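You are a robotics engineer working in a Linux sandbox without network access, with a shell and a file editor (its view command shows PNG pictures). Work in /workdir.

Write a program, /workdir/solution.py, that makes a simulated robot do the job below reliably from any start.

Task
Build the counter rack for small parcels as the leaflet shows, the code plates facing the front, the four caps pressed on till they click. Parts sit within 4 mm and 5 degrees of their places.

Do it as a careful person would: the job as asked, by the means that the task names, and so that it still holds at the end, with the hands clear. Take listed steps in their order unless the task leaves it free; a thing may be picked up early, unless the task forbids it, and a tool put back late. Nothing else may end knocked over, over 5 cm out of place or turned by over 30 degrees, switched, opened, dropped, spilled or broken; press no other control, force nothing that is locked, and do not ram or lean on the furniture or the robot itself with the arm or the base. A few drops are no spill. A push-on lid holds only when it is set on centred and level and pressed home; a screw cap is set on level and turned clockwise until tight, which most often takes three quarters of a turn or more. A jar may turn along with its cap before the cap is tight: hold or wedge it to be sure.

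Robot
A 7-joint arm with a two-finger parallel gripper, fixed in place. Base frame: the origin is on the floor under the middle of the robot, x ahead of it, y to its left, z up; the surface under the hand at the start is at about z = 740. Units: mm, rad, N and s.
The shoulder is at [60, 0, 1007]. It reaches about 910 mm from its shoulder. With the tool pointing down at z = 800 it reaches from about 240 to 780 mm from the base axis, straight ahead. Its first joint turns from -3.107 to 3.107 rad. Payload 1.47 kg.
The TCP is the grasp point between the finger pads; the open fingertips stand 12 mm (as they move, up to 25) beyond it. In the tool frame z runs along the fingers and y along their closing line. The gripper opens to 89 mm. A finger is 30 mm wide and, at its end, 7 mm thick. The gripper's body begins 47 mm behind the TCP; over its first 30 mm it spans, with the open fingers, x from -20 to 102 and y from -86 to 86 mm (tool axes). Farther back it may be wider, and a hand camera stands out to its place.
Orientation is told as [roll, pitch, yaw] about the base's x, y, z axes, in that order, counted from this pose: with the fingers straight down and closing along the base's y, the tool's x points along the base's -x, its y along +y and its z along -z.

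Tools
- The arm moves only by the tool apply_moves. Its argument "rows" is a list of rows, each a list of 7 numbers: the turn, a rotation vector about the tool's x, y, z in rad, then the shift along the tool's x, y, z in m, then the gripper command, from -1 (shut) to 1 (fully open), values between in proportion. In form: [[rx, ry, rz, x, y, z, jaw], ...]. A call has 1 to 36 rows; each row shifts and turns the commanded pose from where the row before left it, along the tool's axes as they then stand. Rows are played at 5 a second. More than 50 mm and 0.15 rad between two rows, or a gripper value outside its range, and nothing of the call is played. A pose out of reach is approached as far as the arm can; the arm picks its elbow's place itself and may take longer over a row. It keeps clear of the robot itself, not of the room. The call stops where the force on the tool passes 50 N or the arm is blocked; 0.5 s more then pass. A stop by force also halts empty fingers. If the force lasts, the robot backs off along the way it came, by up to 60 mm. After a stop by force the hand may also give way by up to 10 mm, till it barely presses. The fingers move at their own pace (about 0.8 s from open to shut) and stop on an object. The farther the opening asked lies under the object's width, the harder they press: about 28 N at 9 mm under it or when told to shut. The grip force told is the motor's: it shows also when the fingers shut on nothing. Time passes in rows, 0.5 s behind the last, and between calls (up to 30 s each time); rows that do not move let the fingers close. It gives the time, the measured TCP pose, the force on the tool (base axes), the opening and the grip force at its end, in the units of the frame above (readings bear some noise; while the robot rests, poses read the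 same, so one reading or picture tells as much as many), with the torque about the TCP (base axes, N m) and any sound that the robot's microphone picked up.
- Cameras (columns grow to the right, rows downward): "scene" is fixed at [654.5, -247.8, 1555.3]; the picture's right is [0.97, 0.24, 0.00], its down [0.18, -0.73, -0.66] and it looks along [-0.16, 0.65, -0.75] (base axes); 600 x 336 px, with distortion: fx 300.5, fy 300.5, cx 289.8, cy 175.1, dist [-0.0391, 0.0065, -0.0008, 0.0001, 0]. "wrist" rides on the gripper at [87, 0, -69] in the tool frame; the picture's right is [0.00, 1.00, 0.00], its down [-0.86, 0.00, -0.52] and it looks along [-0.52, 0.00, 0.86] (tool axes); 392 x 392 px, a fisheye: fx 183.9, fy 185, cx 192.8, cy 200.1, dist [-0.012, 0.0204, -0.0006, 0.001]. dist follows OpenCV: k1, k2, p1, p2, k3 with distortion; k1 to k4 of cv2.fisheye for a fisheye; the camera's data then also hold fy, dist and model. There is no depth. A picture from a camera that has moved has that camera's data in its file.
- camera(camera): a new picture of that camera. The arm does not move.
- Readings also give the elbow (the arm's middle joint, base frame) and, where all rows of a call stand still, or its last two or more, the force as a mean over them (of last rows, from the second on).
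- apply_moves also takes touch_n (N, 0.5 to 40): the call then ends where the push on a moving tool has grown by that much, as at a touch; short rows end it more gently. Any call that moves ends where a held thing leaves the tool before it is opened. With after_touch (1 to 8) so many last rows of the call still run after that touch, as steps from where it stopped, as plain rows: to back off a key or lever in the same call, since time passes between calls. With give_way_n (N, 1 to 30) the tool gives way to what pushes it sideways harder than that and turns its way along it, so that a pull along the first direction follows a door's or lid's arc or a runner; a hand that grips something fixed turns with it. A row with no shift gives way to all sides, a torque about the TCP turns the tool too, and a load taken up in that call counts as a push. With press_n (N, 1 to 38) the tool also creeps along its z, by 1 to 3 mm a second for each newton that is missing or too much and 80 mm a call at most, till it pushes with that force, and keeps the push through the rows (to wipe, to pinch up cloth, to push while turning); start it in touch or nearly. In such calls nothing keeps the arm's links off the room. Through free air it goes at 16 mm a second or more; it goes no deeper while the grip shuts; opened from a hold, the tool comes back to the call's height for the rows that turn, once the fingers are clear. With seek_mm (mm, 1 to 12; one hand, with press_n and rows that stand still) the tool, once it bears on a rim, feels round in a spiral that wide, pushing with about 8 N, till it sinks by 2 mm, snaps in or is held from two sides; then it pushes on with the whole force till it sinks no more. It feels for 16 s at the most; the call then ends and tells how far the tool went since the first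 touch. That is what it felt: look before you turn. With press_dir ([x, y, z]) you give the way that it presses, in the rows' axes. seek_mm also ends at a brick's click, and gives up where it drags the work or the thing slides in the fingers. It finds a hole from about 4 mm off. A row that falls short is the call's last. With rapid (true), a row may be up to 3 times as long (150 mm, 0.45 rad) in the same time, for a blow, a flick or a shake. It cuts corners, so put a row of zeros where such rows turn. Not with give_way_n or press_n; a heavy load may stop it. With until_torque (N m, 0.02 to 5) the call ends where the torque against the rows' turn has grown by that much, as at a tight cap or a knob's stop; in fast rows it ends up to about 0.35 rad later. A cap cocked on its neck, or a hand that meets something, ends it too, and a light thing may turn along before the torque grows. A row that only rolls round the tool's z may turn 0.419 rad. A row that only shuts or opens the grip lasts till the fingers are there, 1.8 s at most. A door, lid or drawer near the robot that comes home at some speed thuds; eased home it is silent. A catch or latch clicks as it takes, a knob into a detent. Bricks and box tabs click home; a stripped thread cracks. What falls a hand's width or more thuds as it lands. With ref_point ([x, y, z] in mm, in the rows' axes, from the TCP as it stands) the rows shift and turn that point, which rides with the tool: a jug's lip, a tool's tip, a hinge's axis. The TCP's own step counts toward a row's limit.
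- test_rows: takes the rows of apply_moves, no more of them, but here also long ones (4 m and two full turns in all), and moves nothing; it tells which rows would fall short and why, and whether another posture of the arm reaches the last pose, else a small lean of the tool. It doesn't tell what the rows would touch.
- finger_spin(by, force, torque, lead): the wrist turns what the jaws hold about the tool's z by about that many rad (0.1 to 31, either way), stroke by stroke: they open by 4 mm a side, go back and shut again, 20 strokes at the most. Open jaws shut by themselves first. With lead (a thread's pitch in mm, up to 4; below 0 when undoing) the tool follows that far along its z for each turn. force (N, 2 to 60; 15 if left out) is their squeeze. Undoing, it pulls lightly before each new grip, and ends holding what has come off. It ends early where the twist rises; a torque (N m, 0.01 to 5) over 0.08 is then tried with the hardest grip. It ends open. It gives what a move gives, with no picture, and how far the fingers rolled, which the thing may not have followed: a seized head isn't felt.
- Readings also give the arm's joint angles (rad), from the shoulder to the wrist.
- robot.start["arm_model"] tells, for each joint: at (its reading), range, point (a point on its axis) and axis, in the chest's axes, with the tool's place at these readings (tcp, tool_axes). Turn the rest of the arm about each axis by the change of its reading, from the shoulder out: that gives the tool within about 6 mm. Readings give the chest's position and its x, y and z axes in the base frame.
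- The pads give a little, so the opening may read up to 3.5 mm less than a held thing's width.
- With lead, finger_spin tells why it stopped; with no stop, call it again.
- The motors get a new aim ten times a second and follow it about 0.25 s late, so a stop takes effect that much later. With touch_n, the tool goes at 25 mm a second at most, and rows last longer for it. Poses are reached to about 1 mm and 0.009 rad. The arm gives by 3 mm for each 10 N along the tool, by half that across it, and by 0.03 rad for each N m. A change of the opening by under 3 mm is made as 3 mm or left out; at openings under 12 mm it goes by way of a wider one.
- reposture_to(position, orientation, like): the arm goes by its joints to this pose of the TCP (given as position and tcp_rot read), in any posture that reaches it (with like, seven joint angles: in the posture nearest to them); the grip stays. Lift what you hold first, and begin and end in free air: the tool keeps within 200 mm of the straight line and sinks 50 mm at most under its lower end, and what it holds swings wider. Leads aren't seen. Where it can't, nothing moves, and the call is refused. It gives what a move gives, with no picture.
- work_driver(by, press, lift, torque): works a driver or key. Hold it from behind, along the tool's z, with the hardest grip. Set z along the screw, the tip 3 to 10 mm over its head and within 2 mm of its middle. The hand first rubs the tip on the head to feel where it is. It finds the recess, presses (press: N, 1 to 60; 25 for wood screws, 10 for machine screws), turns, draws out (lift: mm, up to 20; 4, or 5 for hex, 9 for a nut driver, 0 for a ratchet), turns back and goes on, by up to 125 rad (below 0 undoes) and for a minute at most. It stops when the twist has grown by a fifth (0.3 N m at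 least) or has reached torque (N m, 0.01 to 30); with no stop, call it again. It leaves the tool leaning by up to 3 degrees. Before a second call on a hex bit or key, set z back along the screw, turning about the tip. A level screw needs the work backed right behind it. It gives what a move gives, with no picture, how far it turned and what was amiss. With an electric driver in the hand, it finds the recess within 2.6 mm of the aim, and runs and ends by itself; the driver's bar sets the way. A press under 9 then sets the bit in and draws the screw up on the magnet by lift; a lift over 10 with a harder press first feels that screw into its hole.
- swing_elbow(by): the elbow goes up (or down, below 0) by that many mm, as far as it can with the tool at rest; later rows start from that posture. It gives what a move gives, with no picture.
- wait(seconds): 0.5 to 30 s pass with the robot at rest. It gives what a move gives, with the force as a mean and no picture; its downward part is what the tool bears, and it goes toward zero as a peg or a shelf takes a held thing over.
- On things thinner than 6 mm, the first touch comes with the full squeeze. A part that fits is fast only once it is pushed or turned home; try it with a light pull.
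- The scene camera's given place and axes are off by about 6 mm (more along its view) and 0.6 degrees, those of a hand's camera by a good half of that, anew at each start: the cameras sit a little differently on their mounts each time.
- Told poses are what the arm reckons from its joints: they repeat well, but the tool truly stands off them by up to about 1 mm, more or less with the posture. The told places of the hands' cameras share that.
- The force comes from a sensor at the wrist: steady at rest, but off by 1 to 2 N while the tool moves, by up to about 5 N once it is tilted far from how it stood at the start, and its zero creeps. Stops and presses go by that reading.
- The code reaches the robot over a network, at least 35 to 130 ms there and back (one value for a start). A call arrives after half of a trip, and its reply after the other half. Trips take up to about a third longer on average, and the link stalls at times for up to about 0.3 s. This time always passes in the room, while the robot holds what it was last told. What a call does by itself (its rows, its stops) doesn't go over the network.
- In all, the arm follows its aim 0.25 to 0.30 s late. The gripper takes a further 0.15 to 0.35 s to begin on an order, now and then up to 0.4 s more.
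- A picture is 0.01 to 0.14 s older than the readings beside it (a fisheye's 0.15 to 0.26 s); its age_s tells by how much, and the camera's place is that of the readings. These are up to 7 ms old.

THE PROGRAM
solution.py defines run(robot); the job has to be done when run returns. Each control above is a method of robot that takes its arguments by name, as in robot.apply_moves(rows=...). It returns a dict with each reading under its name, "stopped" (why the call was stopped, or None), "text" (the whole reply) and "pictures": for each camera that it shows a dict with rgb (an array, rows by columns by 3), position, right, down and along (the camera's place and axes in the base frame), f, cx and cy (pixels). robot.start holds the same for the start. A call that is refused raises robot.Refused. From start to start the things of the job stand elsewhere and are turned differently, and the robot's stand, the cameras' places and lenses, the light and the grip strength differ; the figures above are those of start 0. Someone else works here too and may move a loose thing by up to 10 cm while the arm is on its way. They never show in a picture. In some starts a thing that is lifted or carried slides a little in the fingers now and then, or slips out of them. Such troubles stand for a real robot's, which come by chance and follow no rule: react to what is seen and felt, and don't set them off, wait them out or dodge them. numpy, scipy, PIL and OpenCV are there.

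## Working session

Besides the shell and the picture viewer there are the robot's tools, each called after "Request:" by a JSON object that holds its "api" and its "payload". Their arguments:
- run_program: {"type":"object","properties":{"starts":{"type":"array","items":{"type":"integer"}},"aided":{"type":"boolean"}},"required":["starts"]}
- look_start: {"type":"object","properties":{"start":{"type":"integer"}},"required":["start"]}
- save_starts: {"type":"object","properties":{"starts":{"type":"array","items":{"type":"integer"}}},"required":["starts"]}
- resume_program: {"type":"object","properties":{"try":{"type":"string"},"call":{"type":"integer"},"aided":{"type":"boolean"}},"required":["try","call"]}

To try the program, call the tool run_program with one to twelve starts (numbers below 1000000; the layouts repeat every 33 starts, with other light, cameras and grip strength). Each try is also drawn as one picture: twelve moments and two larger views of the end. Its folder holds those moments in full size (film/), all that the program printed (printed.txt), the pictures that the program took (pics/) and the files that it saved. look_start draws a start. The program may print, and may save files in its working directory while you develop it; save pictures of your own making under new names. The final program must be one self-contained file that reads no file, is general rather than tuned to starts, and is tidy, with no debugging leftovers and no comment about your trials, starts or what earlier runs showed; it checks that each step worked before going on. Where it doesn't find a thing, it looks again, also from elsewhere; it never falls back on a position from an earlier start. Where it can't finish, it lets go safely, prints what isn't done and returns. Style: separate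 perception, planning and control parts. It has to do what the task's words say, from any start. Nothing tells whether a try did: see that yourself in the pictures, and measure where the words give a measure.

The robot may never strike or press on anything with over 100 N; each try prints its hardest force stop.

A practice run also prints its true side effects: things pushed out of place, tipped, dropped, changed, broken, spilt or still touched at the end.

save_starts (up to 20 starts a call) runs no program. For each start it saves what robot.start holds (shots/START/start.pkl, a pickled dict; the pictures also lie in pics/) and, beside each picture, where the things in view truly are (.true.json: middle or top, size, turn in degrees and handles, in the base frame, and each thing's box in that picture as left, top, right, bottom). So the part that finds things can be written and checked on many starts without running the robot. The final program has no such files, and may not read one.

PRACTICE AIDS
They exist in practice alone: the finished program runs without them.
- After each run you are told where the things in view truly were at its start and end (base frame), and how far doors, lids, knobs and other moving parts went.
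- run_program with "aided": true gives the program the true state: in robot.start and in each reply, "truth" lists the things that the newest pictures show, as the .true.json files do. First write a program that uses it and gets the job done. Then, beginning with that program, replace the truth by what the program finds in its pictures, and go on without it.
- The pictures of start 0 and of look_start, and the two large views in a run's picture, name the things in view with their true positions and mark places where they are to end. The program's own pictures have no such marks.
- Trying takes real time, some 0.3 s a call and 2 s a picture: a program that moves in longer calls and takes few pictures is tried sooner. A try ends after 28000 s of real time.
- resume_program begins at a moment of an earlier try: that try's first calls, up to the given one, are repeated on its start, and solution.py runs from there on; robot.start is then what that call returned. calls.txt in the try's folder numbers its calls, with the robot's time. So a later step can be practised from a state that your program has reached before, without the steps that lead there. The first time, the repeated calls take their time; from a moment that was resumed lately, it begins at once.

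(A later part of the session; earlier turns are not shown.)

View /workdir/dev/a.png

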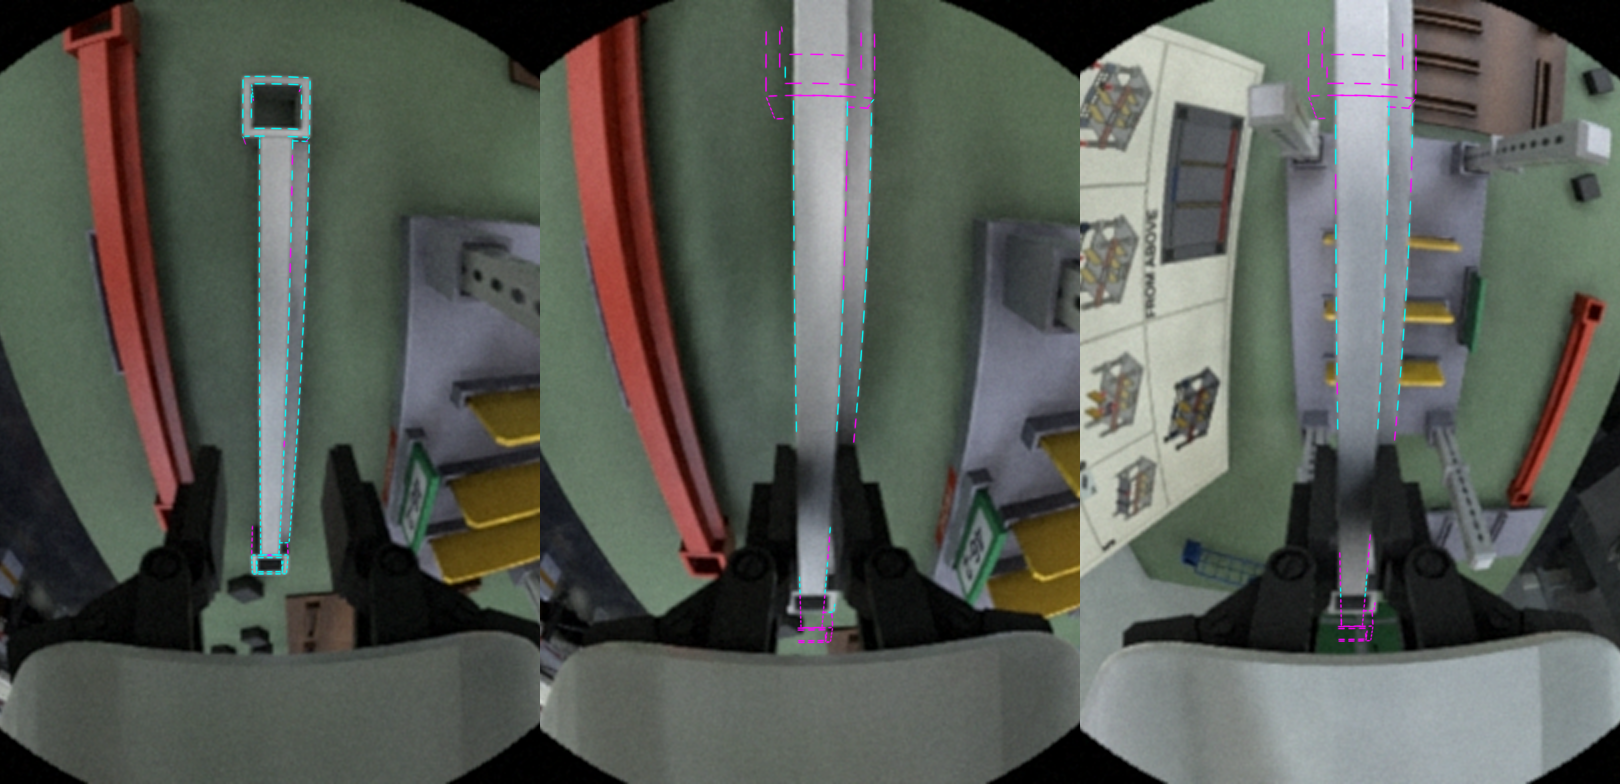

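```bash
cd /workdir; wc -l src/*; cat src/45_scene*
```

```text
   196 src/10_geometry.py
   260 src/20_parts.py
   185 src/30_camera.py
   148 src/35_fit.py
   115 src/40_search.py
   169 src/42_hunt.py
   198 src/45_scene.py
    61 src/50_kinematics.py
    59 src/55_steps.py
   327 src/60_planner.py
   170 src/65_layout.py
   112 src/70_arm.py
   530 src/80_job.py
  2530 total
# ======================================================================================
# Perception: where everything is
# ======================================================================================

ON_TABLE = flat_pose(0, 0, TABLE_Z)
HALF_TURN = flat_pose(0, 0, 0, np.pi)
STANDING = (1.5, 1.5, 0.5, 0.001, 0.001, 0.008)
SETTLED = (0.3, 0.3, 0.3, 0.001, 0.001, 0.002)
SEATED = (1.0, 1.0, 0.7, 0.008, 0.008, 0.008)
ASTRAY = (20.0, 20.0, 0.2, 0.001, 0.001, 0.08)
ASKEW = (2.0, 2.0, 2.0, 0.04, 0.04, 0.02)
IN_SLOT = (1.5, 1.5, 0.4, 0.015, 0.015, 0.015)
ON_END = (1.0, 2.0, 0.4, 0.015, 0.05, 0.015)
GRIPPED = (0.8, 0.3, 0.8, 0.003, 0.005, 0.003)
SLID = (0.8, 0.3, 1.2, 0.003, 0.025, 0.003)
GOOD_SHARE, ROUGH_SHARE = 0.36, 0.2


def play(body):
    """The spread and the pivot of a thing that was last seen from afar: it stays on what bears it."""
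    if body.carrier and lean_of(body.pose) < 0.5:
        return IN_SLOT, np.eye(4)
    yaw = yaw_of(body.pose) if abs(body.pose[2, 0]) < 0.7 else yaw_of(body.pose @ flat_pose(0, 0, 0, QUARTER))
    pivot = inverse(body.pose) @ flat_pose(*body.middle, yaw)
    if body.carrier:
        return ON_END, pivot @ pose(-Z * np.linalg.norm(body.length) / 2)
    if body.kind is PANEL:
        return (4.0, 4.0, 5.0, 0.06, 0.06, 0.025), pivot
    return (4.0, 4.0, 0.2, 0.001, 0.001, np.clip(10 / body.shape.size, 0.025, 0.3)), pivot


def nearest_views(views, body, count=2):
    """The views that show the body largest."""
    def size(view):
        points = apply(body.pose, body.shape.edge_points[::5])
        seen = view.shows(view.project(points)) & (view.render([view.hand], points)[2] < 0)
        return seen.mean() / np.linalg.norm(body.middle - view.camera[:3, 3])
    return sorted(views, key=size, reverse=True)[:count]


def telling_share(view, scene, part, way):
    """The share of a held part's edges that the picture confirms, among those that a slide that way would move."""
    outline = Outline(view, part, scene)
    if not len(outline):
        return 0.0
    outline.match(1.5)
    motion = np.abs(outline.linearise()[1][:, :3] @ (way @ part.pose[:3, :3]))
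    weight = outline.weight * np.minimum(motion / 0.5, 1) ** 2
    return (weight * outline.strength * np.exp(-(outline.offset / 0.9) ** 2)).sum() / (weight.sum() + 0.1)


def bite_of(part, grasp, down):
    """How far a held part can slide down before it leaves the fingertips."""
    tips = np.array([(x, 0, fingertip_reach(grasp.grip.width)) for x in (-15, 15)])
    return (tips @ down).max() - (apply(part.pose, part.shape.corners) @ down).min()


def refine_held(view, scene, part, grasp):
    """Fits the held part where it was, unless the picture clearly shows that it slid; returns how far it slid."""
    before, down = grasp.hold, unit(-view.tool[2, :3] * [1, 0, 1])
    part.pose, slid = before, (before @ grasp.tool)[:3, 3] @ down
    slides = np.arange(min(0.0, 1.5 - slid), min(bite_of(part, grasp, down), 48), 3.0)
    fits = []
    for slide, spread, handicap in [(0.0, GRIPPED, 0.0)] + [(slide, SLID, 0.17) for slide in slides]:
        part.pose = shifted(before, down * slide)
        refine([view], scene, [part], spread, grasp.pads)
        fits.append((telling_share(view, scene, part, down) - handicap, part.pose))
        if fits[0][0] > 0.5:
            break
    part.pose = max(fits, key=lambda entry: entry[0])[1]
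    if part.pose is not fits[0][1]:
        moved, unmoved = (Body(part.kind, view.tool @ at) for at in (part.pose, fits[0][1]))
        if preference(view, [body for body in scene if body is not part], moved, unmoved) > -0.21:
            grasp.hold = grasp.between_pads(part.pose)
        else:
            part.pose = fits[0][1]
    return ((part.pose - before) @ grasp.pads)[:3, 3] @ down


class Scene:
    """The bodies on the table, as far as the pictures have shown them."""

    def __init__(self):
        self.bodies, self.table, self.last_seen = [], None, {}

    def of(self, kind):
        return [body for body in self.bodies if body.kind is kind]

    def without(self, *bodies):
        return [body for body in self.bodies if body not in bodies]

    def load(self, carrier):
        return [body for body in self.bodies if body.carrier is carrier]

    def loose(self):
        """The parts that lie on their own."""
        return [body for body in self.load(None) if body.kind in KIT and not body.held]

    def move(self, body, at):
        """Puts a body, with all that it carries, at a pose."""
        for part in self.load(body):
            part.pose = at @ inverse(body.pose) @ part.pose
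        body.pose = at

    def track(self, views, body, spread=None):
        """Fits a body with its load near where it was; returns whether the pictures show it there."""
        before, (usual, pivot) = body.pose, play(body)
        confirmed = refine(views, self.bodies, [body] + self.load(body), spread or usual, pivot) >= GOOD_SHARE
        if not confirmed:
            self.move(body, before)
        return confirmed

    def judge(self, views, kind, at):
        """The share and the bodies of a thing, with what it comes with, fitted near that pose."""
        body = Body(kind, at)
        bodies = [body] + [Body(part, at @ place, carrier=body) for part, place in CONTENTS.get(kind, [])]
        views = nearest_views(views, body)
        if kind is PANEL:
            refine(views, self.bodies, bodies, *play(body))
        return refine(views, self.bodies, bodies, *play(body)), bodies

    def find(self, top, kind, wanted=1, least=GOOD_SHARE):
        """Adds up to so many things of a kind from the map; returns how many it found."""
        rest = shifted(ON_TABLE, Z * 10) if kind is PANEL else ON_TABLE
        turns = {BASE: (0, np.pi), FRONT_BEAM: (0, np.pi), REAR_BEAM: (0, np.pi), STAND: (0, np.pi / 2)}.get(kind, (0,))
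        judged, found = [], []
        for score, start in top.candidates(kind, rest, 2 * wanted + 1, self.bodies):
            for angle in turns:
                share, bodies = self.judge(top.views, kind, start @ flat_pose(0, 0, 0, angle))
                judged.append((share + score, share, bodies))
            if wanted == 1 and max(entry[1] for entry in judged) > 0.6:
                break
        for _, share, bodies in sorted(judged, key=lambda entry: -entry[0]):
            if share >= least and len(found) < wanted and all(gap(bodies[0].pose, at)[0] > 20 for at in found):
                found.append(bodies[0].pose)
                bodies[0].leads[2:3] = 0
                self.bodies += bodies
        return len(found)

    def find_again(self, top, body):
        """Finds a known holder with its load, where it was or where it has been moved."""
        if self.track(nearest_views(top.views, body), body):
            return
        before, together, finds = body.pose, [body] + self.load(body), [(GOOD_SHARE, body.pose)]
        starts = [min((at @ flat_pose(0, 0, 0, k * np.pi / 2) for k in range(4)), key=lambda at: gap(at, before)[1])
                  for _, at in top.candidates(body.kind, ON_TABLE, 3, self.without(*together))]
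        for start, spread in itertools.product([before] + starts, np.outer((1, 0.35, 0.1), ASTRAY)):
            self.move(body, start)
            views = nearest_views(top.views, body)
            refine(views, self.bodies, together, spread)
            finds.append((refine(views, self.bodies, together, *play(body)), body.pose))
        self.move(body, max(finds, key=lambda find: find[0])[1])

    def find_holders(self, top):
        """Starts anew with the base, the leaflet, the tray and the stand; returns the kinds that were not seen."""
        self.bodies, self.table = [], top.table
        return [kind for kind in HOLDERS if not self.find(top, kind, least=ROUGH_SHARE)]

    def confirm_holders(self, top):
        for kind in HOLDERS:
            self.find_again(top, self.of(kind)[0])

    def missing(self):
        """One entry for each part of the kit whose place is not known."""
        return [kind for kind, count in KIT.items() for _ in range(count - len(self.of(kind)))]

    def find_parts(self, top):
        """Finds the parts that stand on the table as they came."""
        for kind in dict.fromkeys(self.missing()):
            self.find(top, kind, self.missing().count(kind))

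    def lose(self, part):
        """Takes a part out of the scene, but remembers how it last stood."""
        self.bodies.remove(part)
        self.last_seen[part.kind] = part

    def confirm_loose(self, top):
        """Forgets the loose parts that are no longer where they were, and adds the panel's trestle once it is bare."""
        for part in self.loose():
            before = part.pose
            if not self.track(nearest_views(top.views, part), part):
                self.lose(part)
            elif gap(before, part.pose)[0] < 2:
                part.pose = before
        if not self.of(TRESTLE):
            self.find(top, TRESTLE)

    def read_plates(self, view, tray):
        """Adds the plates in the tray's pockets, each with the colour and the facing that the picture shows."""
        plates = []
        for x, y in TRAY_POCKETS:
            options = [Body(kind, tray.pose @ flat_pose(x, y, TRAY_DECK, yaw), carrier=tray)
                       for kind in (GREEN_PLATE, PURPLE_PLATE) for yaw in (0, np.pi)]
            plates.append(min(options, key=lambda plate: colour_miss(view, self.bodies, plate)))
        if plates[0].kind is not plates[1].kind:
            self.bodies += plates
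        return plates[0].kind is not plates[1].kind
```

```bash
cd /workdir; cat src/35_fit*
```

```text
class Freedom:
    """How far some bodies, as one, may be from where they are thought to be: six spreads about a pivot in the first."""

    def __init__(self, bodies, spread, pivot=np.eye(4)):
        self.bodies, self.spread = bodies, np.array(spread, float)
        self.frame, self.twist = bodies[0].pose @ pivot, np.zeros(6)
        self.pivots = {body: inverse(body.pose) @ self.frame for body in bodies}

    def chain(self, body):
        """The matrix that turns a twist at the pivot into a twist of that body."""
        rotation, position = self.pivots[body][:3, :3], self.pivots[body][:3, 3]
        return np.block([[rotation, np.cross(position, rotation.T).T], [0 * rotation, rotation]])

    def move(self, step):
        self.twist = self.twist + step
        for body, pivot in self.pivots.items():
            body.pose = nudged(self.frame, self.twist) @ inverse(pivot)

    def outlines(self, view, scene):
        scene = self.bodies + [body for body in scene if body not in self.pivots]
        return [outline for outline in (Outline(view, body, scene) for body in self.bodies) if len(outline)]


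def sweep(views, scene, freedom):
    """Tries a grid of poses over the body's freest axes and keeps the one that meets most edges."""
    window, tables, slopes, weights = 16, [], [], []
    for view in views:
        for outline in freedom.outlines(view, scene):
            outline.match(1.5)
            slopes.append(outline.linearise()[1] @ freedom.chain(outline.body))
            tables.append((outline.responses(window)[1] / 0.12).clip(0, 1))
            weights.append(outline.weight)
    if not tables:
        return
    table, slope, weight = (np.concatenate(a).astype(np.float32) for a in (tables, slopes, weights))
    motion = np.sqrt(weight @ slope ** 2 / weight.sum()) * 2.5 * freedom.spread
    finest = max(9, int(np.cbrt(1e7 / len(table)) / 2))
    counts = np.where(motion >= np.sort(motion)[-3], np.minimum(np.floor(motion / 0.6), finest), 0).astype(int)
    shares = np.stack(np.meshgrid(*(np.arange(-n, n + 1) / max(n, 1) for n in counts)), -1).reshape(-1, 6)
    twists = (shares * 2.5 * freedom.spread).astype(np.float32)
    blur = max(0.8, 0.9 * (motion / np.maximum(counts, 1))[counts > 0].max(initial=0))
    table = cv2.GaussianBlur(table * weight[:, None], (0, 0), blur, sigmaY=0.01)
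    table[:, [0, -1]] = 0
    columns = np.rint(2 * twists @ slope.T + table.shape[1] // 2).astype(np.int32).clip(0, table.shape[1] - 1)
    scores = table[np.arange(len(table)), columns].sum(1)
    freedom.move(twists[(scores - 0.2 * (shares ** 2).sum(1)).argmax()])


def fit(views, scene, freedoms, mount_spread=1e-6, windows=(3.0, 2.0, 1.5)):
    """Moves the bodies, and the camera within its slack, until their edges lie on the pictures' edges.

    Returns, for each freedom, the share of its edges that the pictures confirm.
    """
    first_view = 6 * len(freedoms)
    spread = np.concatenate([f.spread for f in freedoms] + [ARM_SLACK] * len(views) + [np.zeros(6) + mount_spread])
    mount, start = views[0].mount, views[0].mount.copy()
    for window in windows:
        outlines = [(i, k, outline) for i, freedom in enumerate(freedoms) for k, view in enumerate(views)
                    for outline in freedom.outlines(view, scene)]
        for _ in range(3):
            state = np.concatenate([f.twist for f in freedoms] + [v.slack for v in views] + [mount - start])
            normal, pull = np.eye(len(spread)), -state / spread
            for i, k, outline in outlines:
                outline.match(window)
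                miss, by_body, by_camera = outline.linearise()
                slope = np.c_[by_body @ freedoms[i].chain(outline.body), by_camera * (not outline.body.held), by_camera]
                index = np.r_[6 * i:6 * i + 6, first_view + 6 * k:first_view + 6 * k + 6, -6:0]
                slope *= spread[index]
                weight = outline.weight * outline.strength / (1 + (miss / (0.35 * window)) ** 2) ** 2 / PIXEL_NOISE ** 2
                normal[np.ix_(index, index)] += slope.T @ (slope * weight[:, None])
                pull[index] -= slope.T @ (miss * weight)
            steps = (np.linalg.solve(normal, pull) * spread).reshape(-1, 6)
            for freedom, step in zip(freedoms, steps):
                freedom.move(step)
            for view, step in zip(views, steps[len(freedoms):]):
                view.slack += step
            mount += steps[-1]
    evidence = np.zeros((len(freedoms), 2))
    for i, _, outline in outlines:
        evidence[i] += outline.agreement()
    for view in views:
        view.slack = np.zeros(6)
    return evidence[:, 0] / (evidence[:, 1] + 2)


def refine(views, scene, bodies, spread, pivot=np.eye(4)):
    """Fits some bodies, as one, from some way off; returns the share of their edges that the pictures confirm."""
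    freedom = Freedom(bodies, spread, pivot)
    sweep(views, scene, freedom)
    return fit(views, scene, [freedom])[0]


def calibrate(views, scene, body):
    """Finds how the camera sits on its mount from views of one body on the table."""
    others = [other for other in scene if other is not body]
    for view in views:
        seen = Body(body.kind, body.pose)
        if refine([view], others, [seen], (6, 6, 4, 0.007, 0.007, 0.015)) > 0.4:
            view.slack = twist_between(view.told, body.pose @ inverse(seen.pose) @ view.camera) - view.mount
    fit(views, scene, [Freedom([body], (10, 10, 0.1, 1e-4, 1e-4, 0.03))], MOUNT_SPREAD, (3.0, 2.0, 1.5, 1.5))


def tone(colours):
    return np.log(np.asarray(colours, np.float32) + 12)


def colour_miss(view, scene, body):
    """How far the picture's colours over a body are from the body's own, whatever the brightness."""
    points = apply(body.pose, body.shape.skin)
    _, expected, owner = view.render([body, *scene, view.hand], points)
    ratio = (tone(view.sample(view.project(points))) - tone(expected))[owner == 0]
    return np.abs(ratio - np.median(ratio)).mean() if len(ratio) else np.inf


def preference(view, scene, first, second):
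    """How much more a picture looks like the first body than like the second in its stead, from -1 to 1."""
    fineness, area = 2, np.zeros(2 * np.array(view.image.shape[:2]), np.uint8)
    for body in (first, second):
        pixels = view.project(apply(body.pose, body.shape.skin))
        cv2.fillConvexPoly(area, cv2.convexHull(np.rint(fineness * pixels).astype(np.int32)), 1)
    pixels = np.argwhere(cv2.dilate(area, np.ones((13, 13))))[:, ::-1] / fineness
    pixels = pixels[view.shows(pixels)][::1 + len(pixels) // 30000]
    points = view.camera[:3, 3] + view.rays(pixels)
    _, behind, owner = blocked = view.render([*scene, view.hand], points)
    meant, hits = [], []
    for body in (first, second):
        depth, colour, own = view.render([body], points)
        hits.append((own == 0) & (depth < blocked[0] + 0.5))
        meant.append(tone(np.where(hits[-1][:, None], colour, behind)))
    seen, meant, hits = tone(view.sample(pixels)), np.array(meant), np.array(hits)
    alike, clear = np.abs(meant[0] - meant[1]).max(1) < 0.02, (owner != len(scene)) | hits.all(0)
    for own in (True, False):
        sample = alike & clear & (hits == own).all(0)
        meant[hits == own] += np.median((seen - meant[0])[sample], axis=0) if sample.any() else 0
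    apart, off = (a - 0.6 * a.mean(1, keepdims=True) for a in (meant[0] - meant[1], seen - meant.mean(0)))
    size = np.linalg.norm(apart, axis=1) + 1e-6
    weight = np.minimum(size / 0.3, 1) * (clear & ~alike)
    return weight @ (2 * (off * apart).sum(1) / size ** 2).clip(-1, 1) / (weight.sum() + 15 * fineness ** 2)


def weigh_flips(views, scene, part):
    """Adds what the pictures tell of which way round a part is, and turns it the likeliest way."""
    flips, others = part.kind.flips, [body for body in scene if body is not part]
    for index in 1 + np.flatnonzero(part.leads[1:] < 3):
        part.leads[index] += sum(preference(view, others, part, Body(part.kind, part.pose @ flips[index])) for view in views)
    best = part.leads.argmin()
    part.pose, part.leads = part.pose @ flips[best], part.leads[np.arange(len(flips)) ^ best] - part.leads[best]
```

```bash
cd /workdir; cat src/80_job*
```

```text
# ======================================================================================
# Control: the job
# ======================================================================================


class Trouble(Exception):
    """A step did not go as planned."""


class Job:
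    """Builds the rack, step by step."""

    TURNS_PER_STEP = 24
    SURE_MERIT, FAIR_MERIT = 0.75, 0.5
    MOST_WEIGHT = 3.5

    def __init__(self, robot):
        self.arm = Arm(robot)
        self.mishaps = (Trouble, robot.Refused, ArithmeticError, LookupError, ValueError, cv2.error)
        self.planner = Planner(Kinematics(robot.start))
        self.scene = Scene()
        self.layout = Layout(self.planner, self.scene)
        self.steps, self.strays = [], []
        self.held = self.grasp = None
        self.plates_read = self.parts_found = self.surveyed = self.felt_odd = False
        self.overviews = self.missed_grips = self.failed_puts = 0

    @property
    def base(self):
        return self.scene.of(BASE)[0]

    @property
    def open_steps(self):
        return [step for step in self.steps if not step.part]

    # ---- moving -------------------------------------------------------------------------

    def hand_points(self, sag=0.0):
        """Points all over the hand and what it holds, also as that would hang after a slide."""
        points = hand_shape(round(max(self.arm.opening, self.arm.jaw))).skin
        if not self.held:
            return points
        held = apply(self.held.pose, self.held.shape.skin)
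        return np.r_[points, held, held - sag * self.arm.aim[2, :3]]

    def let_go(self):
        """Notes that the held part no longer rides with the hand, and returns it."""
        part, self.held = self.held, None
        part.pose, part.held = self.arm.tool @ part.pose, False
        return part

    def feel(self, tools, **options):
        """Moves, and makes sure that the part is still in the hand; returns why the arm stopped, or None."""
        stopped = self.arm.follow(tools, **options)
        if self.held and (self.arm.opening < self.grasp.grip.width / 2 or "left the tool" in (stopped or "")):
            lost = self.let_go()
            self.scene.lose(lost)
            self.arm.set_jaw(self.grasp.opening)
            self.arm.follow([shifted(self.arm.aim, Z * 50)], step=12)
            raise Trouble(f"the {lost.kind.name} slipped out of the fingers")
        return stopped

    def move(self, tools, **options):
        stopped = self.feel(tools, **options)
        if stopped:
            raise Trouble(f"the arm was stopped: {stopped}")

    def way_to(self, goal, room):
        """The poses that lead to the goal, or to that much room over it.

        A held part goes high enough to slide in the fingers, unless that takes it close to the table's edge.
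        """
        inland, ways = self.layout.room([]) if self.held else None, []
        for sag in (min(self.grasp.depth, 25), 0) if self.held else (0,):
            points = self.hand_points(sag)
            end = Relief(self.scene.bodies, room).lifted(goal, points, room) if room else goal
            legs = self.planner.route(self.arm.aim, end, self.scene.bodies, points, inland)
            if legs is not None:
                ways.append([tool for leg in legs for tool in leg + leg[-1:]] or [end])
        if not ways:
            raise Trouble("there is no free way for the arm")
        return max(ways, key=lambda way: min(inland(np.array(way)[:, :3, 3]).min() // 40, 3) if inland else 0)

    def straighten(self):
        """Takes the hand up into free air, without turning it if it will not turn, and the arm into its usual posture."""
        arm, planner = self.arm, self.planner
        for radius, yaw in ((460, 0), (560, 0), (460, 1.2), (460, -1.2), (360, 0)):
            high = planner.tools([planner.state(arm.aim)[0], radius, 1090, np.pi + yaw, 0, 0])[0]
            if self.feel(self.way_to(high, 80)):
                self.feel([shifted(arm.aim, Z * max(0, 1130 - arm.aim[2, 3]))], step=20)
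            goal = shifted(high, Z * max(0, (arm.tool - high)[2, 3]))
            if arm.tool[2, 3] > 1040 and arm.take_posture(goal, planner.kinematics.solve([goal])[0][0]):
                return

    def travel(self, goal, room=None):
        """Goes to the goal; once more, from its usual posture, if the arm turns over or falls short on the way."""
        arm, stopped = self.arm, None
        for _ in range(2):
            if arm.elbow_aside and not arm.turned_over:
                arm.raise_elbow()
            if arm.turned_over or stopped:
                self.straighten()
            stopped = self.feel(self.way_to(goal, room))
            if stopped != OUT_OF_REACH and (stopped or not arm.turned_over):
                break
        if stopped:
            raise Trouble(f"the arm was stopped: {stopped}")

    def look_from(self, tool, room=None):
        self.travel(tool, room)
        return self.arm.look()

    def look_from_each(self, tools, room, least):
        """Pictures from as many of the poses as the arm can get to."""
        views = []
        for tool in tools:
            with contextlib.suppress(Trouble):
                views.append(self.look_from(tool, room))
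        if len(views) < least:
            raise Trouble("the arm cannot get a view")
        return views

    def look_round(self, point, height):
        """Pictures of a point from four sides, with the hand at least that high."""
        bearing, radius = self.planner.state(pose(point, FINGERS_DOWN))[:2]
        states = [[bearing, np.clip(radius, 320, 620), height, np.pi + yaw, 0, 0] for yaw in (-2.3, -0.8, 0.8, 2.3)]
        return self.look_from_each(self.planner.tools(states), 22, 2)

    def back_off(self):
        """Takes the hand, or what it holds, straight out of whatever it is near."""
        arm = self.arm
        if not self.held and self.grasp and arm.jaw == 0:
            arm.set_jaw(self.grasp.opening)
        way = Z if self.held else -arm.aim[:3, 2]
        lift = np.clip(8 - Relief(self.scene.bodies, 4).clearance(arm.aim, self.hand_points()), 0, 110 if self.held else 50)
        self.feel([shifted(arm.aim, way * lift)], step=10)

    # ---- finding ------------------------------------------------------------------------

    def overview(self):
        """Pictures straight down from an arc over the table; each overview takes another arc than the last."""
        radius, height, lead = ((500, 1150, 0), (560, 1140, -8), (460, 1170, -16))[self.overviews % 3]
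        self.overviews += 1
        bearings = np.radians(np.array([-28, 2, 32, 60, 88]) + lead)
        if self.planner.kinematics.bearing(self.arm.aim) > bearings[2]:
            bearings = bearings[::-1]
        tools = self.planner.tools([[bearing, radius, height, np.pi / 2, 0.54, 0] for bearing in bearings])
        return self.look_from_each(tools @ pose(-CAMERA_MOUNT[:3, 3]), None, 4)

    def survey(self):
        """Finds everything on the table afresh."""
        scene = self.scene
        if not self.held:
            self.arm.jaw = MAX_OPENING
        views = self.overview()
        if not self.steps:
            for kind in scene.find_holders(TopMap(views)):
                raise Trouble(f"the {kind.name} was not found")
            views += self.calibrate(views)
            self.steps = leaflet_steps(self.base)
        top = TopMap(views, scene.table)
        scene.confirm_holders(top)
        if not self.plates_read:
            self.read_plates()
        if self.parts_found:
            scene.confirm_loose(top)
        else:
            scene.find_parts(top)
        self.parts_found = True
        for kind in scene.missing() if not self.held else ():
            self.hunt(kind, top)

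    def calibrate(self, overview):
        """Looks at the base from all round to learn the camera's mount and which side is the front."""
        base, around = self.base, self.scene.without(self.base)
        views = self.look_round(base.middle, 860)
        calibrate(views + nearest_views(overview, base), around, base)
        sides = [Body(BASE, base.pose @ side) for side in (np.eye(4), HALF_TURN)]
        base.pose = max(sides, key=lambda side: fit(views, around, [Freedom([side], STANDING)])[0]).pose
        calibrate(views + nearest_views(overview, base), around, base)
        if min(fit([view], around, [Freedom([Body(BASE, base.pose)], SETTLED)])[0] for view in views) < GOOD_SHARE:
            self.arm.mount[:] = 0
            raise Trouble("the base is not where it was seen")
        return views

    def read_plates(self):
        """Looks at the faces of the code plates in the tray."""
        tray = self.scene.of(TRAY)[0]
        tools = [tray.pose @ flat_pose(0, TRAY_POCKETS[0][1], 130, yaw) @ pose(rotation=FINGERS_DOWN)
                 for yaw in (QUARTER, -QUARTER)]
        view = self.look_from(tools[self.planner.strain(tools).argmin()])
        if not (self.scene.track([view], tray) and self.scene.read_plates(view, tray)):
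            raise Trouble("the code plates were not made out")
        self.plates_read = True

    def hunt(self, kind, top):
        """Looks for a part that may lie anywhere and anyhow, till a find is sure; else it takes the likeliest."""
        merit, part = 0, None
        for find in self.finds(kind, top):
            merit, part = max((merit, part), find, key=lambda entry: entry[0])
            if merit > self.SURE_MERIT:
                break
        if merit > self.FAIR_MERIT:
            self.scene.bodies.append(part)
            self.strays.append(part)

    def likely_poses(self, kind, top):
        """Where a part may well be: in a holder, in its place, under where it was last, or on a patch of its colour."""
        places = self.layout.holder_places(Body(kind, np.eye(4))) + self.open_steps[:1]
        poses = [place.target for place in places if place.kind is kind]
        if kind in self.scene.last_seen:
            poses += self.layout.landings(self.scene.last_seen[kind])
        return poses + [at for lie in kind.lies for _, at in top.candidates(kind, kind.lying(lie), 2, self.scene.bodies)]

    def finds(self, kind, top):
        """Examines the places where a part seems to be: as seen from afar first, then from over where it was last."""
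        scene, overview, views = self.scene, top.views, top.views
        last, likely, tried = scene.last_seen.get(kind, self.base), self.likely_poses(kind, top), []
        for radius in (220, 2000):
            for merit, guess in Hunt(views, kind, scene.bodies, scene.table).parts(last.middle, radius, likely)[:6]:
                if merit > 0.3 and all(np.linalg.norm(guess.middle - spot) > 40 for spot in tried):
                    tried.append(guess.middle)
                    yield self.examine(guess, last, overview, likely)
            views = overview + self.look_round(last.middle, 1010) if radius < 2000 else views

    def examine(self, guess, last, overview, likely):
        """Looks at a guessed part from all round; returns the merit and the part as it is then found."""
        scene = self.scene
        scene.bodies.append(guess)
        try:
            views = self.look_round(guess.middle, guess.middle[2] + 95)
        finally:
            scene.bodies.remove(guess)
        hunt = Hunt(views + nearest_views(overview, guess), guess.kind, scene.bodies, scene.table)
        found = hunt.parts(guess.middle, guess.shape.size / 2 + 20, likely + [guess.pose])
        return hunt.right_way_round(found[0][1], last) if found else (0, None)

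    # ---- taking a part ------------------------------------------------------------------

    def plan(self, part, goal):
        """The grasp for the next move of a part to its goal; a part that defies the fingers is slid elsewhere first."""
        grasp = self.layout.next_grasp(part, goal, goal in self.steps)[1]
        if (grasp is None or self.missed_grips > 2) and goal in self.steps and part.carrier is None:
            stroke, self.missed_grips = self.layout.stroke(part, goal), 0
            if stroke:
                self.layout.strokes.append((part.middle, stroke[0]))
                self.slide(part, *stroke)
                self.doubt(part, "had to be slid")
        if grasp is None:
            raise Trouble(f"the {part.kind.name} cannot be gripped where it is")
        return grasp

    def slide(self, part, shift, tool, on_top):
        """Draws a part along under the shut fingertips, or pushes it ahead of them."""
        arm = self.arm
        arm.jaw, self.grasp = 0, None
        self.travel(tool @ pose(-Z * Planner.HOVER))
        self.move([tool @ pose(-Z * 18)], step=15)
        touched = arm.follow([tool @ pose(Z * 8 * on_top)], step=3, touch_n=2 if on_top else 4)
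        start, pressing = arm.tool, dict(press_n=3, press_dir=(-arm.aim[2, :3]).tolist()) if touched else {}
        arm.follow([shifted(arm.aim, shift)], step=4, touch_n=12 if touched else 6, **pressing)
        part.pose = shifted(part.pose, (arm.tool - start)[:3, 3] * [1, 1, 0])
        arm.aim = arm.tool
        arm.follow([arm.aim @ pose(-Z * Planner.HOVER)], step=12)

    def approach(self, part, goal):
        """Brings the open hand over the part and looks at it from there."""
        for _ in range(3):
            self.grasp, before = self.plan(part, goal), part.pose
            self.arm.jaw = self.grasp.opening
            view = self.look_from(self.grasp.withdrawn(part.pose, Planner.HOVER))
            if not self.scene.track([view], part):
                self.doubt(part, "is not where it was seen")
            if part.kind in KIT:
                weigh_flips([view], self.scene.bodies, part)
            distance, angle = gap(before, part.pose)
            if distance < 5 and angle < 0.06:
                return
        self.doubt(part, "does not keep still")

    def doubt(self, part, what):
        """Gives up what was known of a part, so that it is looked for anew."""
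        if part.kind in KIT:
            self.scene.lose(part)
        raise Trouble(f"the {part.kind.name} {what}")

    def grip(self, part, goal):
        """Shuts the fingers on the part; at the edges of a flat one they first feel for what it lies on."""
        self.approach(part, goal)
        arm, grasp, width = self.arm, self.grasp, self.grasp.grip.width
        tool = part.pose @ grasp.tool
        self.move([grasp.withdrawn(part.pose, 8)], step=20)
        free = not arm.follow([tool], step=5, touch_n=5) or gap(arm.tool, tool)[0] < 3.5
        if free and grasp.grip.on_edges:
            growth = fingertip_reach(width) - fingertip_reach(grasp.opening)
            slope = abs(tool[2, 1]) * (grasp.opening - width) / 2
            arm.follow([tool @ pose(Z * (growth + 4 - slope))], step=1, touch_n=3)
            arm.follow([arm.aim @ pose(Z * (slope - growth))], step=2)
        if free:
            arm.set_jaw(0)
        if not (free and max(width - 4, width / 2) < arm.opening < width + 2.5):
            self.planner.failures.append(tool)
            self.missed_grips += 1
            arm.set_jaw(grasp.opening)
            arm.follow([grasp.withdrawn(part.pose, 25)], step=10)
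            self.doubt(part, "did not come between the fingers")

    def take(self, part, goal):
        """Grips and lifts the part, and sets it back if it is caught or slides to the fingertips."""
        arm = self.arm
        self.grip(part, goal)
        lift = self.planner.rise(part.shape, part.pose, Relief(self.scene.without(part), 8)) + 4
        start, unloaded = arm.aim, arm.force
        part.pose = self.grasp.hold = self.grasp.between_pads(inverse(arm.tool) @ part.pose)
        part.held, part.carrier, self.held = True, None, part
        self.missed_grips = self.failed_puts = 0
        self.strays.append(part)
        caught = self.feel([shifted(start, Z * lift)], step=12, touch_n=10) or (unloaded - arm.force)[2] > self.MOST_WEIGHT
        slid = refine_held(arm.look(), self.scene.bodies, part, self.grasp)
        if caught or slid > 3 and bite_of(part, self.grasp, -arm.tool[2, :3]) < 6:
            self.planner.failures += [start] * bool(caught)
            self.feel([start], step=5, touch_n=4)
            self.release(self.grasp.opening)
            self.doubt(part, "was caught" if caught else "slid in the fingers")

    def release(self, opening):
        """Opens the fingers and draws them back."""
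        arm, grasp = self.arm, self.grasp
        if self.held:
            self.let_go()
        arm.set_jaw(opening)
        self.move([arm.aim @ pose(-Z * (grasp.depth + 25) / np.cos(grasp.tilt))], step=15)

    # ---- putting a part in a place ------------------------------------------------------

    def align(self, place, views):
        """Fits the holder and the held part in the pictures; returns the tool pose that seats the part."""
        part, bodies = self.held, self.scene.bodies
        if place.holder and not self.scene.track(views, place.holder, STANDING):
            raise Trouble(f"the {place.holder.kind.name} is not where it was seen")
        if place.supports:
            fit(views, bodies, [Freedom([support.part], SEATED) for support in place.supports])
        refine_held(views[-1], bodies, part, self.grasp)
        return place.target @ self.grasp.symmetry @ inverse(part.pose)

    def put(self, place):
        """Brings the held part over a place by sight and lowers it by feel; one that will not go in may be foot up."""
        arm, part = self.arm, self.held
        seat = place.target @ self.grasp.symmetry
        goal, rise = seat @ inverse(part.pose), self.planner.rise(part.shape, seat, Relief(self.scene.bodies, 8))
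        inward = goal[:3, 1] * -np.sign(goal[:2, 1] @ goal[:2, 3])
        asides = [shifted(goal, Z * rise + inward * distance) for distance in (30, -30, 0)]
        views = [self.look_from(asides[np.isfinite(self.planner.strain(asides)).argmax()], 12)]
        goal = self.align(place, views)
        self.move([shifted(goal, Z * max(rise, arm.aim[2, 3] - goal[2, 3]))], step=15)
        for offset in ((0, 0), (0, 0), (0, 1.2), (0, -1.2), (1.5, 0), (-1.5, 0)):
            self.feel([shifted(goal, Z * (place.entry + 6))], step=5, touch_n=4)
            goal = self.align(place, views + [arm.look()]) @ pose((*offset, 0))
            self.feel([shifted(goal, Z * (place.entry + 4))], step=5, touch_n=4)
            if self.lower(place, goal) or not place.holder:
                return
            self.move([shifted(arm.aim, Z * max(4, goal[2, 3] + place.entry + 6 - arm.aim[2, 3]))], step=10)
        if place in self.steps:
            part.leads[1::2] -= 2
            raise Trouble(f"the {part.kind.name} does not go into its place")
        self.lower(place, goal)

    def lower(self, place, goal):
        """Lowers the held part by feel; returns whether it went in, allowing for a slide that was missed or overrated."""
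        arm, slid = self.arm, max(0.0, -goal[2, :3] @ (self.held.pose @ self.grasp.tool)[:3, 3])
        for force, pace in ((3, 4), (12, 2)):
            self.feel([shifted(goal, -Z * (7 + slid))], step=pace, touch_n=force)
            height = arm.tool[2, 3] - goal[2, 3]
            if height < 2 or height > place.entry - 1.5:
                break
        arm.ease()
        self.felt_odd = abs(height) > 3 and place.kind is not CAP
        return height < np.clip(place.entry - 3, 3.5, max(3.5, self.grasp.depth))

    def check(self, place, part):
        """Looks whether the part that was let go sits in its place; from all round if it felt odd or may be reversed."""
        scene, view = self.scene, self.arm.look()
        if place in self.steps:
            rack = Freedom([self.base] + scene.load(self.base), SETTLED)
            seen = fit([view], scene.bodies, [Freedom([part], SEATED), rack])[0] > 0.3 and place.holds(part)
        else:
            part.carrier = place.holder
            seen = scene.track([view], part)
        if seen and (self.felt_odd and place in self.steps or part.leads[1:].min() < 0.5):
            views, twin = self.look_round(part.middle, part.middle[2] + 95), Body(part.kind, part.pose)
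            refine(views, scene.without(part), [twin], ASKEW, pose(part.shape.middle))
            seen = place.holds(twin) or place not in self.steps
            weigh_flips(views, scene.bodies, part)
        if not seen:
            self.doubt(part, "does not sit where it was put")

    def deliver(self):
        """Leaves the held part in the place that its grasp leads to."""
        part, place = self.held, self.grasp.place
        self.failed_puts += 1
        self.put(place)
        self.release(self.grasp.release)
        part.pose = place.target @ self.grasp.symmetry
        if part.kind is CAP and place in self.steps:
            self.press(place, part)
        self.check(place, part)

    def park(self):
        """Leaves the held part wherever it can rest, to be looked at anew."""
        part, rests = self.held, self.layout.rests(Body(self.held.kind, self.arm.tool @ self.held.pose))
        self.planner.redirect(self.grasp, rests, self.scene.bodies)
        self.deliver()
        self.doubt(part, "was put by")

    def press(self, step, cap):
        """Presses a cap that sits on its post with the shut fingertips, till it has clicked and a further press is silent."""
        arm, self.grasp = self.arm, None
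        grasp = self.planner.grasp(cap, CAP_TOP, step, self.scene.bodies)[1]
        if grasp is None:
            raise Trouble("the cap cannot be reached")
        arm.jaw, home = 0, step.target @ step.nearest_symmetry(cap) @ grasp.tool
        self.travel(shifted(home, Z * 20))
        for _ in range(3):
            self.feel([shifted(home, Z * 10), shifted(home, -Z * 32)], step=2, touch_n=21)
            clicked, height = "snap" in arm.heard, (arm.tool - home)[2, 3]
            self.move([shifted(home, Z * 10)], step=6)
            if not clicked:
                break
        arm.jaw = MAX_OPENING / 2
        self.move([shifted(home, Z * 25)], step=6)
        if clicked or height > 5:
            self.doubt(cap, "does not click home")

    # ---- making room --------------------------------------------------------------------

    def set_aside(self, part, seat, later):
        """Moves a part to a free place, if there is one, from which it can be taken to its seat when its turn comes."""
        place = self.layout.free_place(part, seat, later)
        if place:
            self.take(part, place)
            self.deliver()

    def make_room(self):
        """Draws the base into easy reach, and sets aside what would be out of reach when its turn comes."""
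        base = self.base
        at, blocking = self.layout.base_place(base)
        goal = Place(BASE, None, at)
        if at is not base.pose and self.planner.grasp(base, BASE.grips, goal, self.scene.bodies)[1]:
            for part in blocking:
                self.set_aside(part, *self.layout.turns(self.steps, base, at)[part])
            self.grip(base, goal)
            self.move([self.arm.aim, shifted(self.arm.aim, np.r_[(at - base.pose)[:2, 3], 0])], step=4)
            self.scene.move(base, at)
            self.release(self.grasp.release)
            if not self.scene.track([self.arm.look()], base):
                raise Trouble("the base is not where it was drawn")
        for part in self.layout.turns(self.steps, base, base.pose):
            seat, later = self.layout.turns(self.steps, base, base.pose)[part]
            if part.kind is not self.open_steps[0].kind and self.layout.awkward(part, seat, later):
                self.set_aside(part, seat, later)

    # ---- the whole job ------------------------------------------------------------------

    def choose(self, step):
        """The part for a step: one that has been handled or has strayed, or else the easiest to take."""
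        spare = [part for part in self.scene.of(step.kind) if part.carrier is not self.base]
        if not spare or step.kind in self.scene.missing() and step.kind in self.scene.last_seen:
            raise Trouble(f"a {step.kind.name} was not found")
        strays = [part for part in spare if part in self.strays]
        return strays[-1] if strays else min(
            spare, key=lambda part: np.linalg.norm(part.middle - self.base.middle) / 500
            + self.planner.grasp(part, part.kind.grips, step, self.scene.bodies)[0])

    def advance(self, step):
        """Makes one move towards a step; the step is done when its part sits in its place."""
        part = self.choose(step)
        if not step.holds(part):
            self.take(part, step)
            self.deliver()
        elif part.kind is CAP:
            self.press(step, part)
        if step.holds(part):
            step.part, step.symmetry, part.carrier = part, step.nearest_symmetry(part), self.base

    def take_stock(self):
        """Frees the hand and looks at everything; with a part still in the hand only if that could not be put by."""
        self.back_off()
        if not self.held or self.failed_puts > 1:
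            self.survey()
        if self.held:
            self.park()
        self.make_room()
        self.surveyed = True

    def build(self):
        """Works through the steps; after any trouble it backs off, looks at everything again and goes on."""
        turns = collections.Counter()
        while (self.open_steps or not self.steps) and turns[len(self.open_steps)] < self.TURNS_PER_STEP:
            turns[len(self.open_steps)] += 1
            try:
                if not self.surveyed:
                    self.take_stock()
                self.advance(self.open_steps[0])
            except self.mishaps as trouble:
                print(f"Looking again: {trouble}.")
                self.surveyed = False

    def finish(self):
        """Leaves the hand empty and clear of the rack, and tells how far the job got."""
        for action in (self.back_off, lambda: self.held and self.park(), self.set_down, self.back_off,
                       lambda: self.travel(self.planner.tools([0.7, 380, 1080, np.pi, 0, 0])[0])):
            with contextlib.suppress(*self.mishaps):
                action()
        if self.steps and not self.open_steps:
            print("The rack is built.")
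        else:
            print("Not fitted: " + (", ".join(step.kind.name for step in self.open_steps) or "any part") + ".")

    def set_down(self):
        """Lowers what the hand still holds onto whatever is under it, and lets go."""
        if self.held:
            self.feel([shifted(self.arm.aim, Z * (TABLE_Z - self.arm.aim[2, 3]))], step=5, touch_n=4)
            self.release(self.grasp.opening)


def run(robot):
    job = Job(robot)
    job.build()
    job.finish()
```

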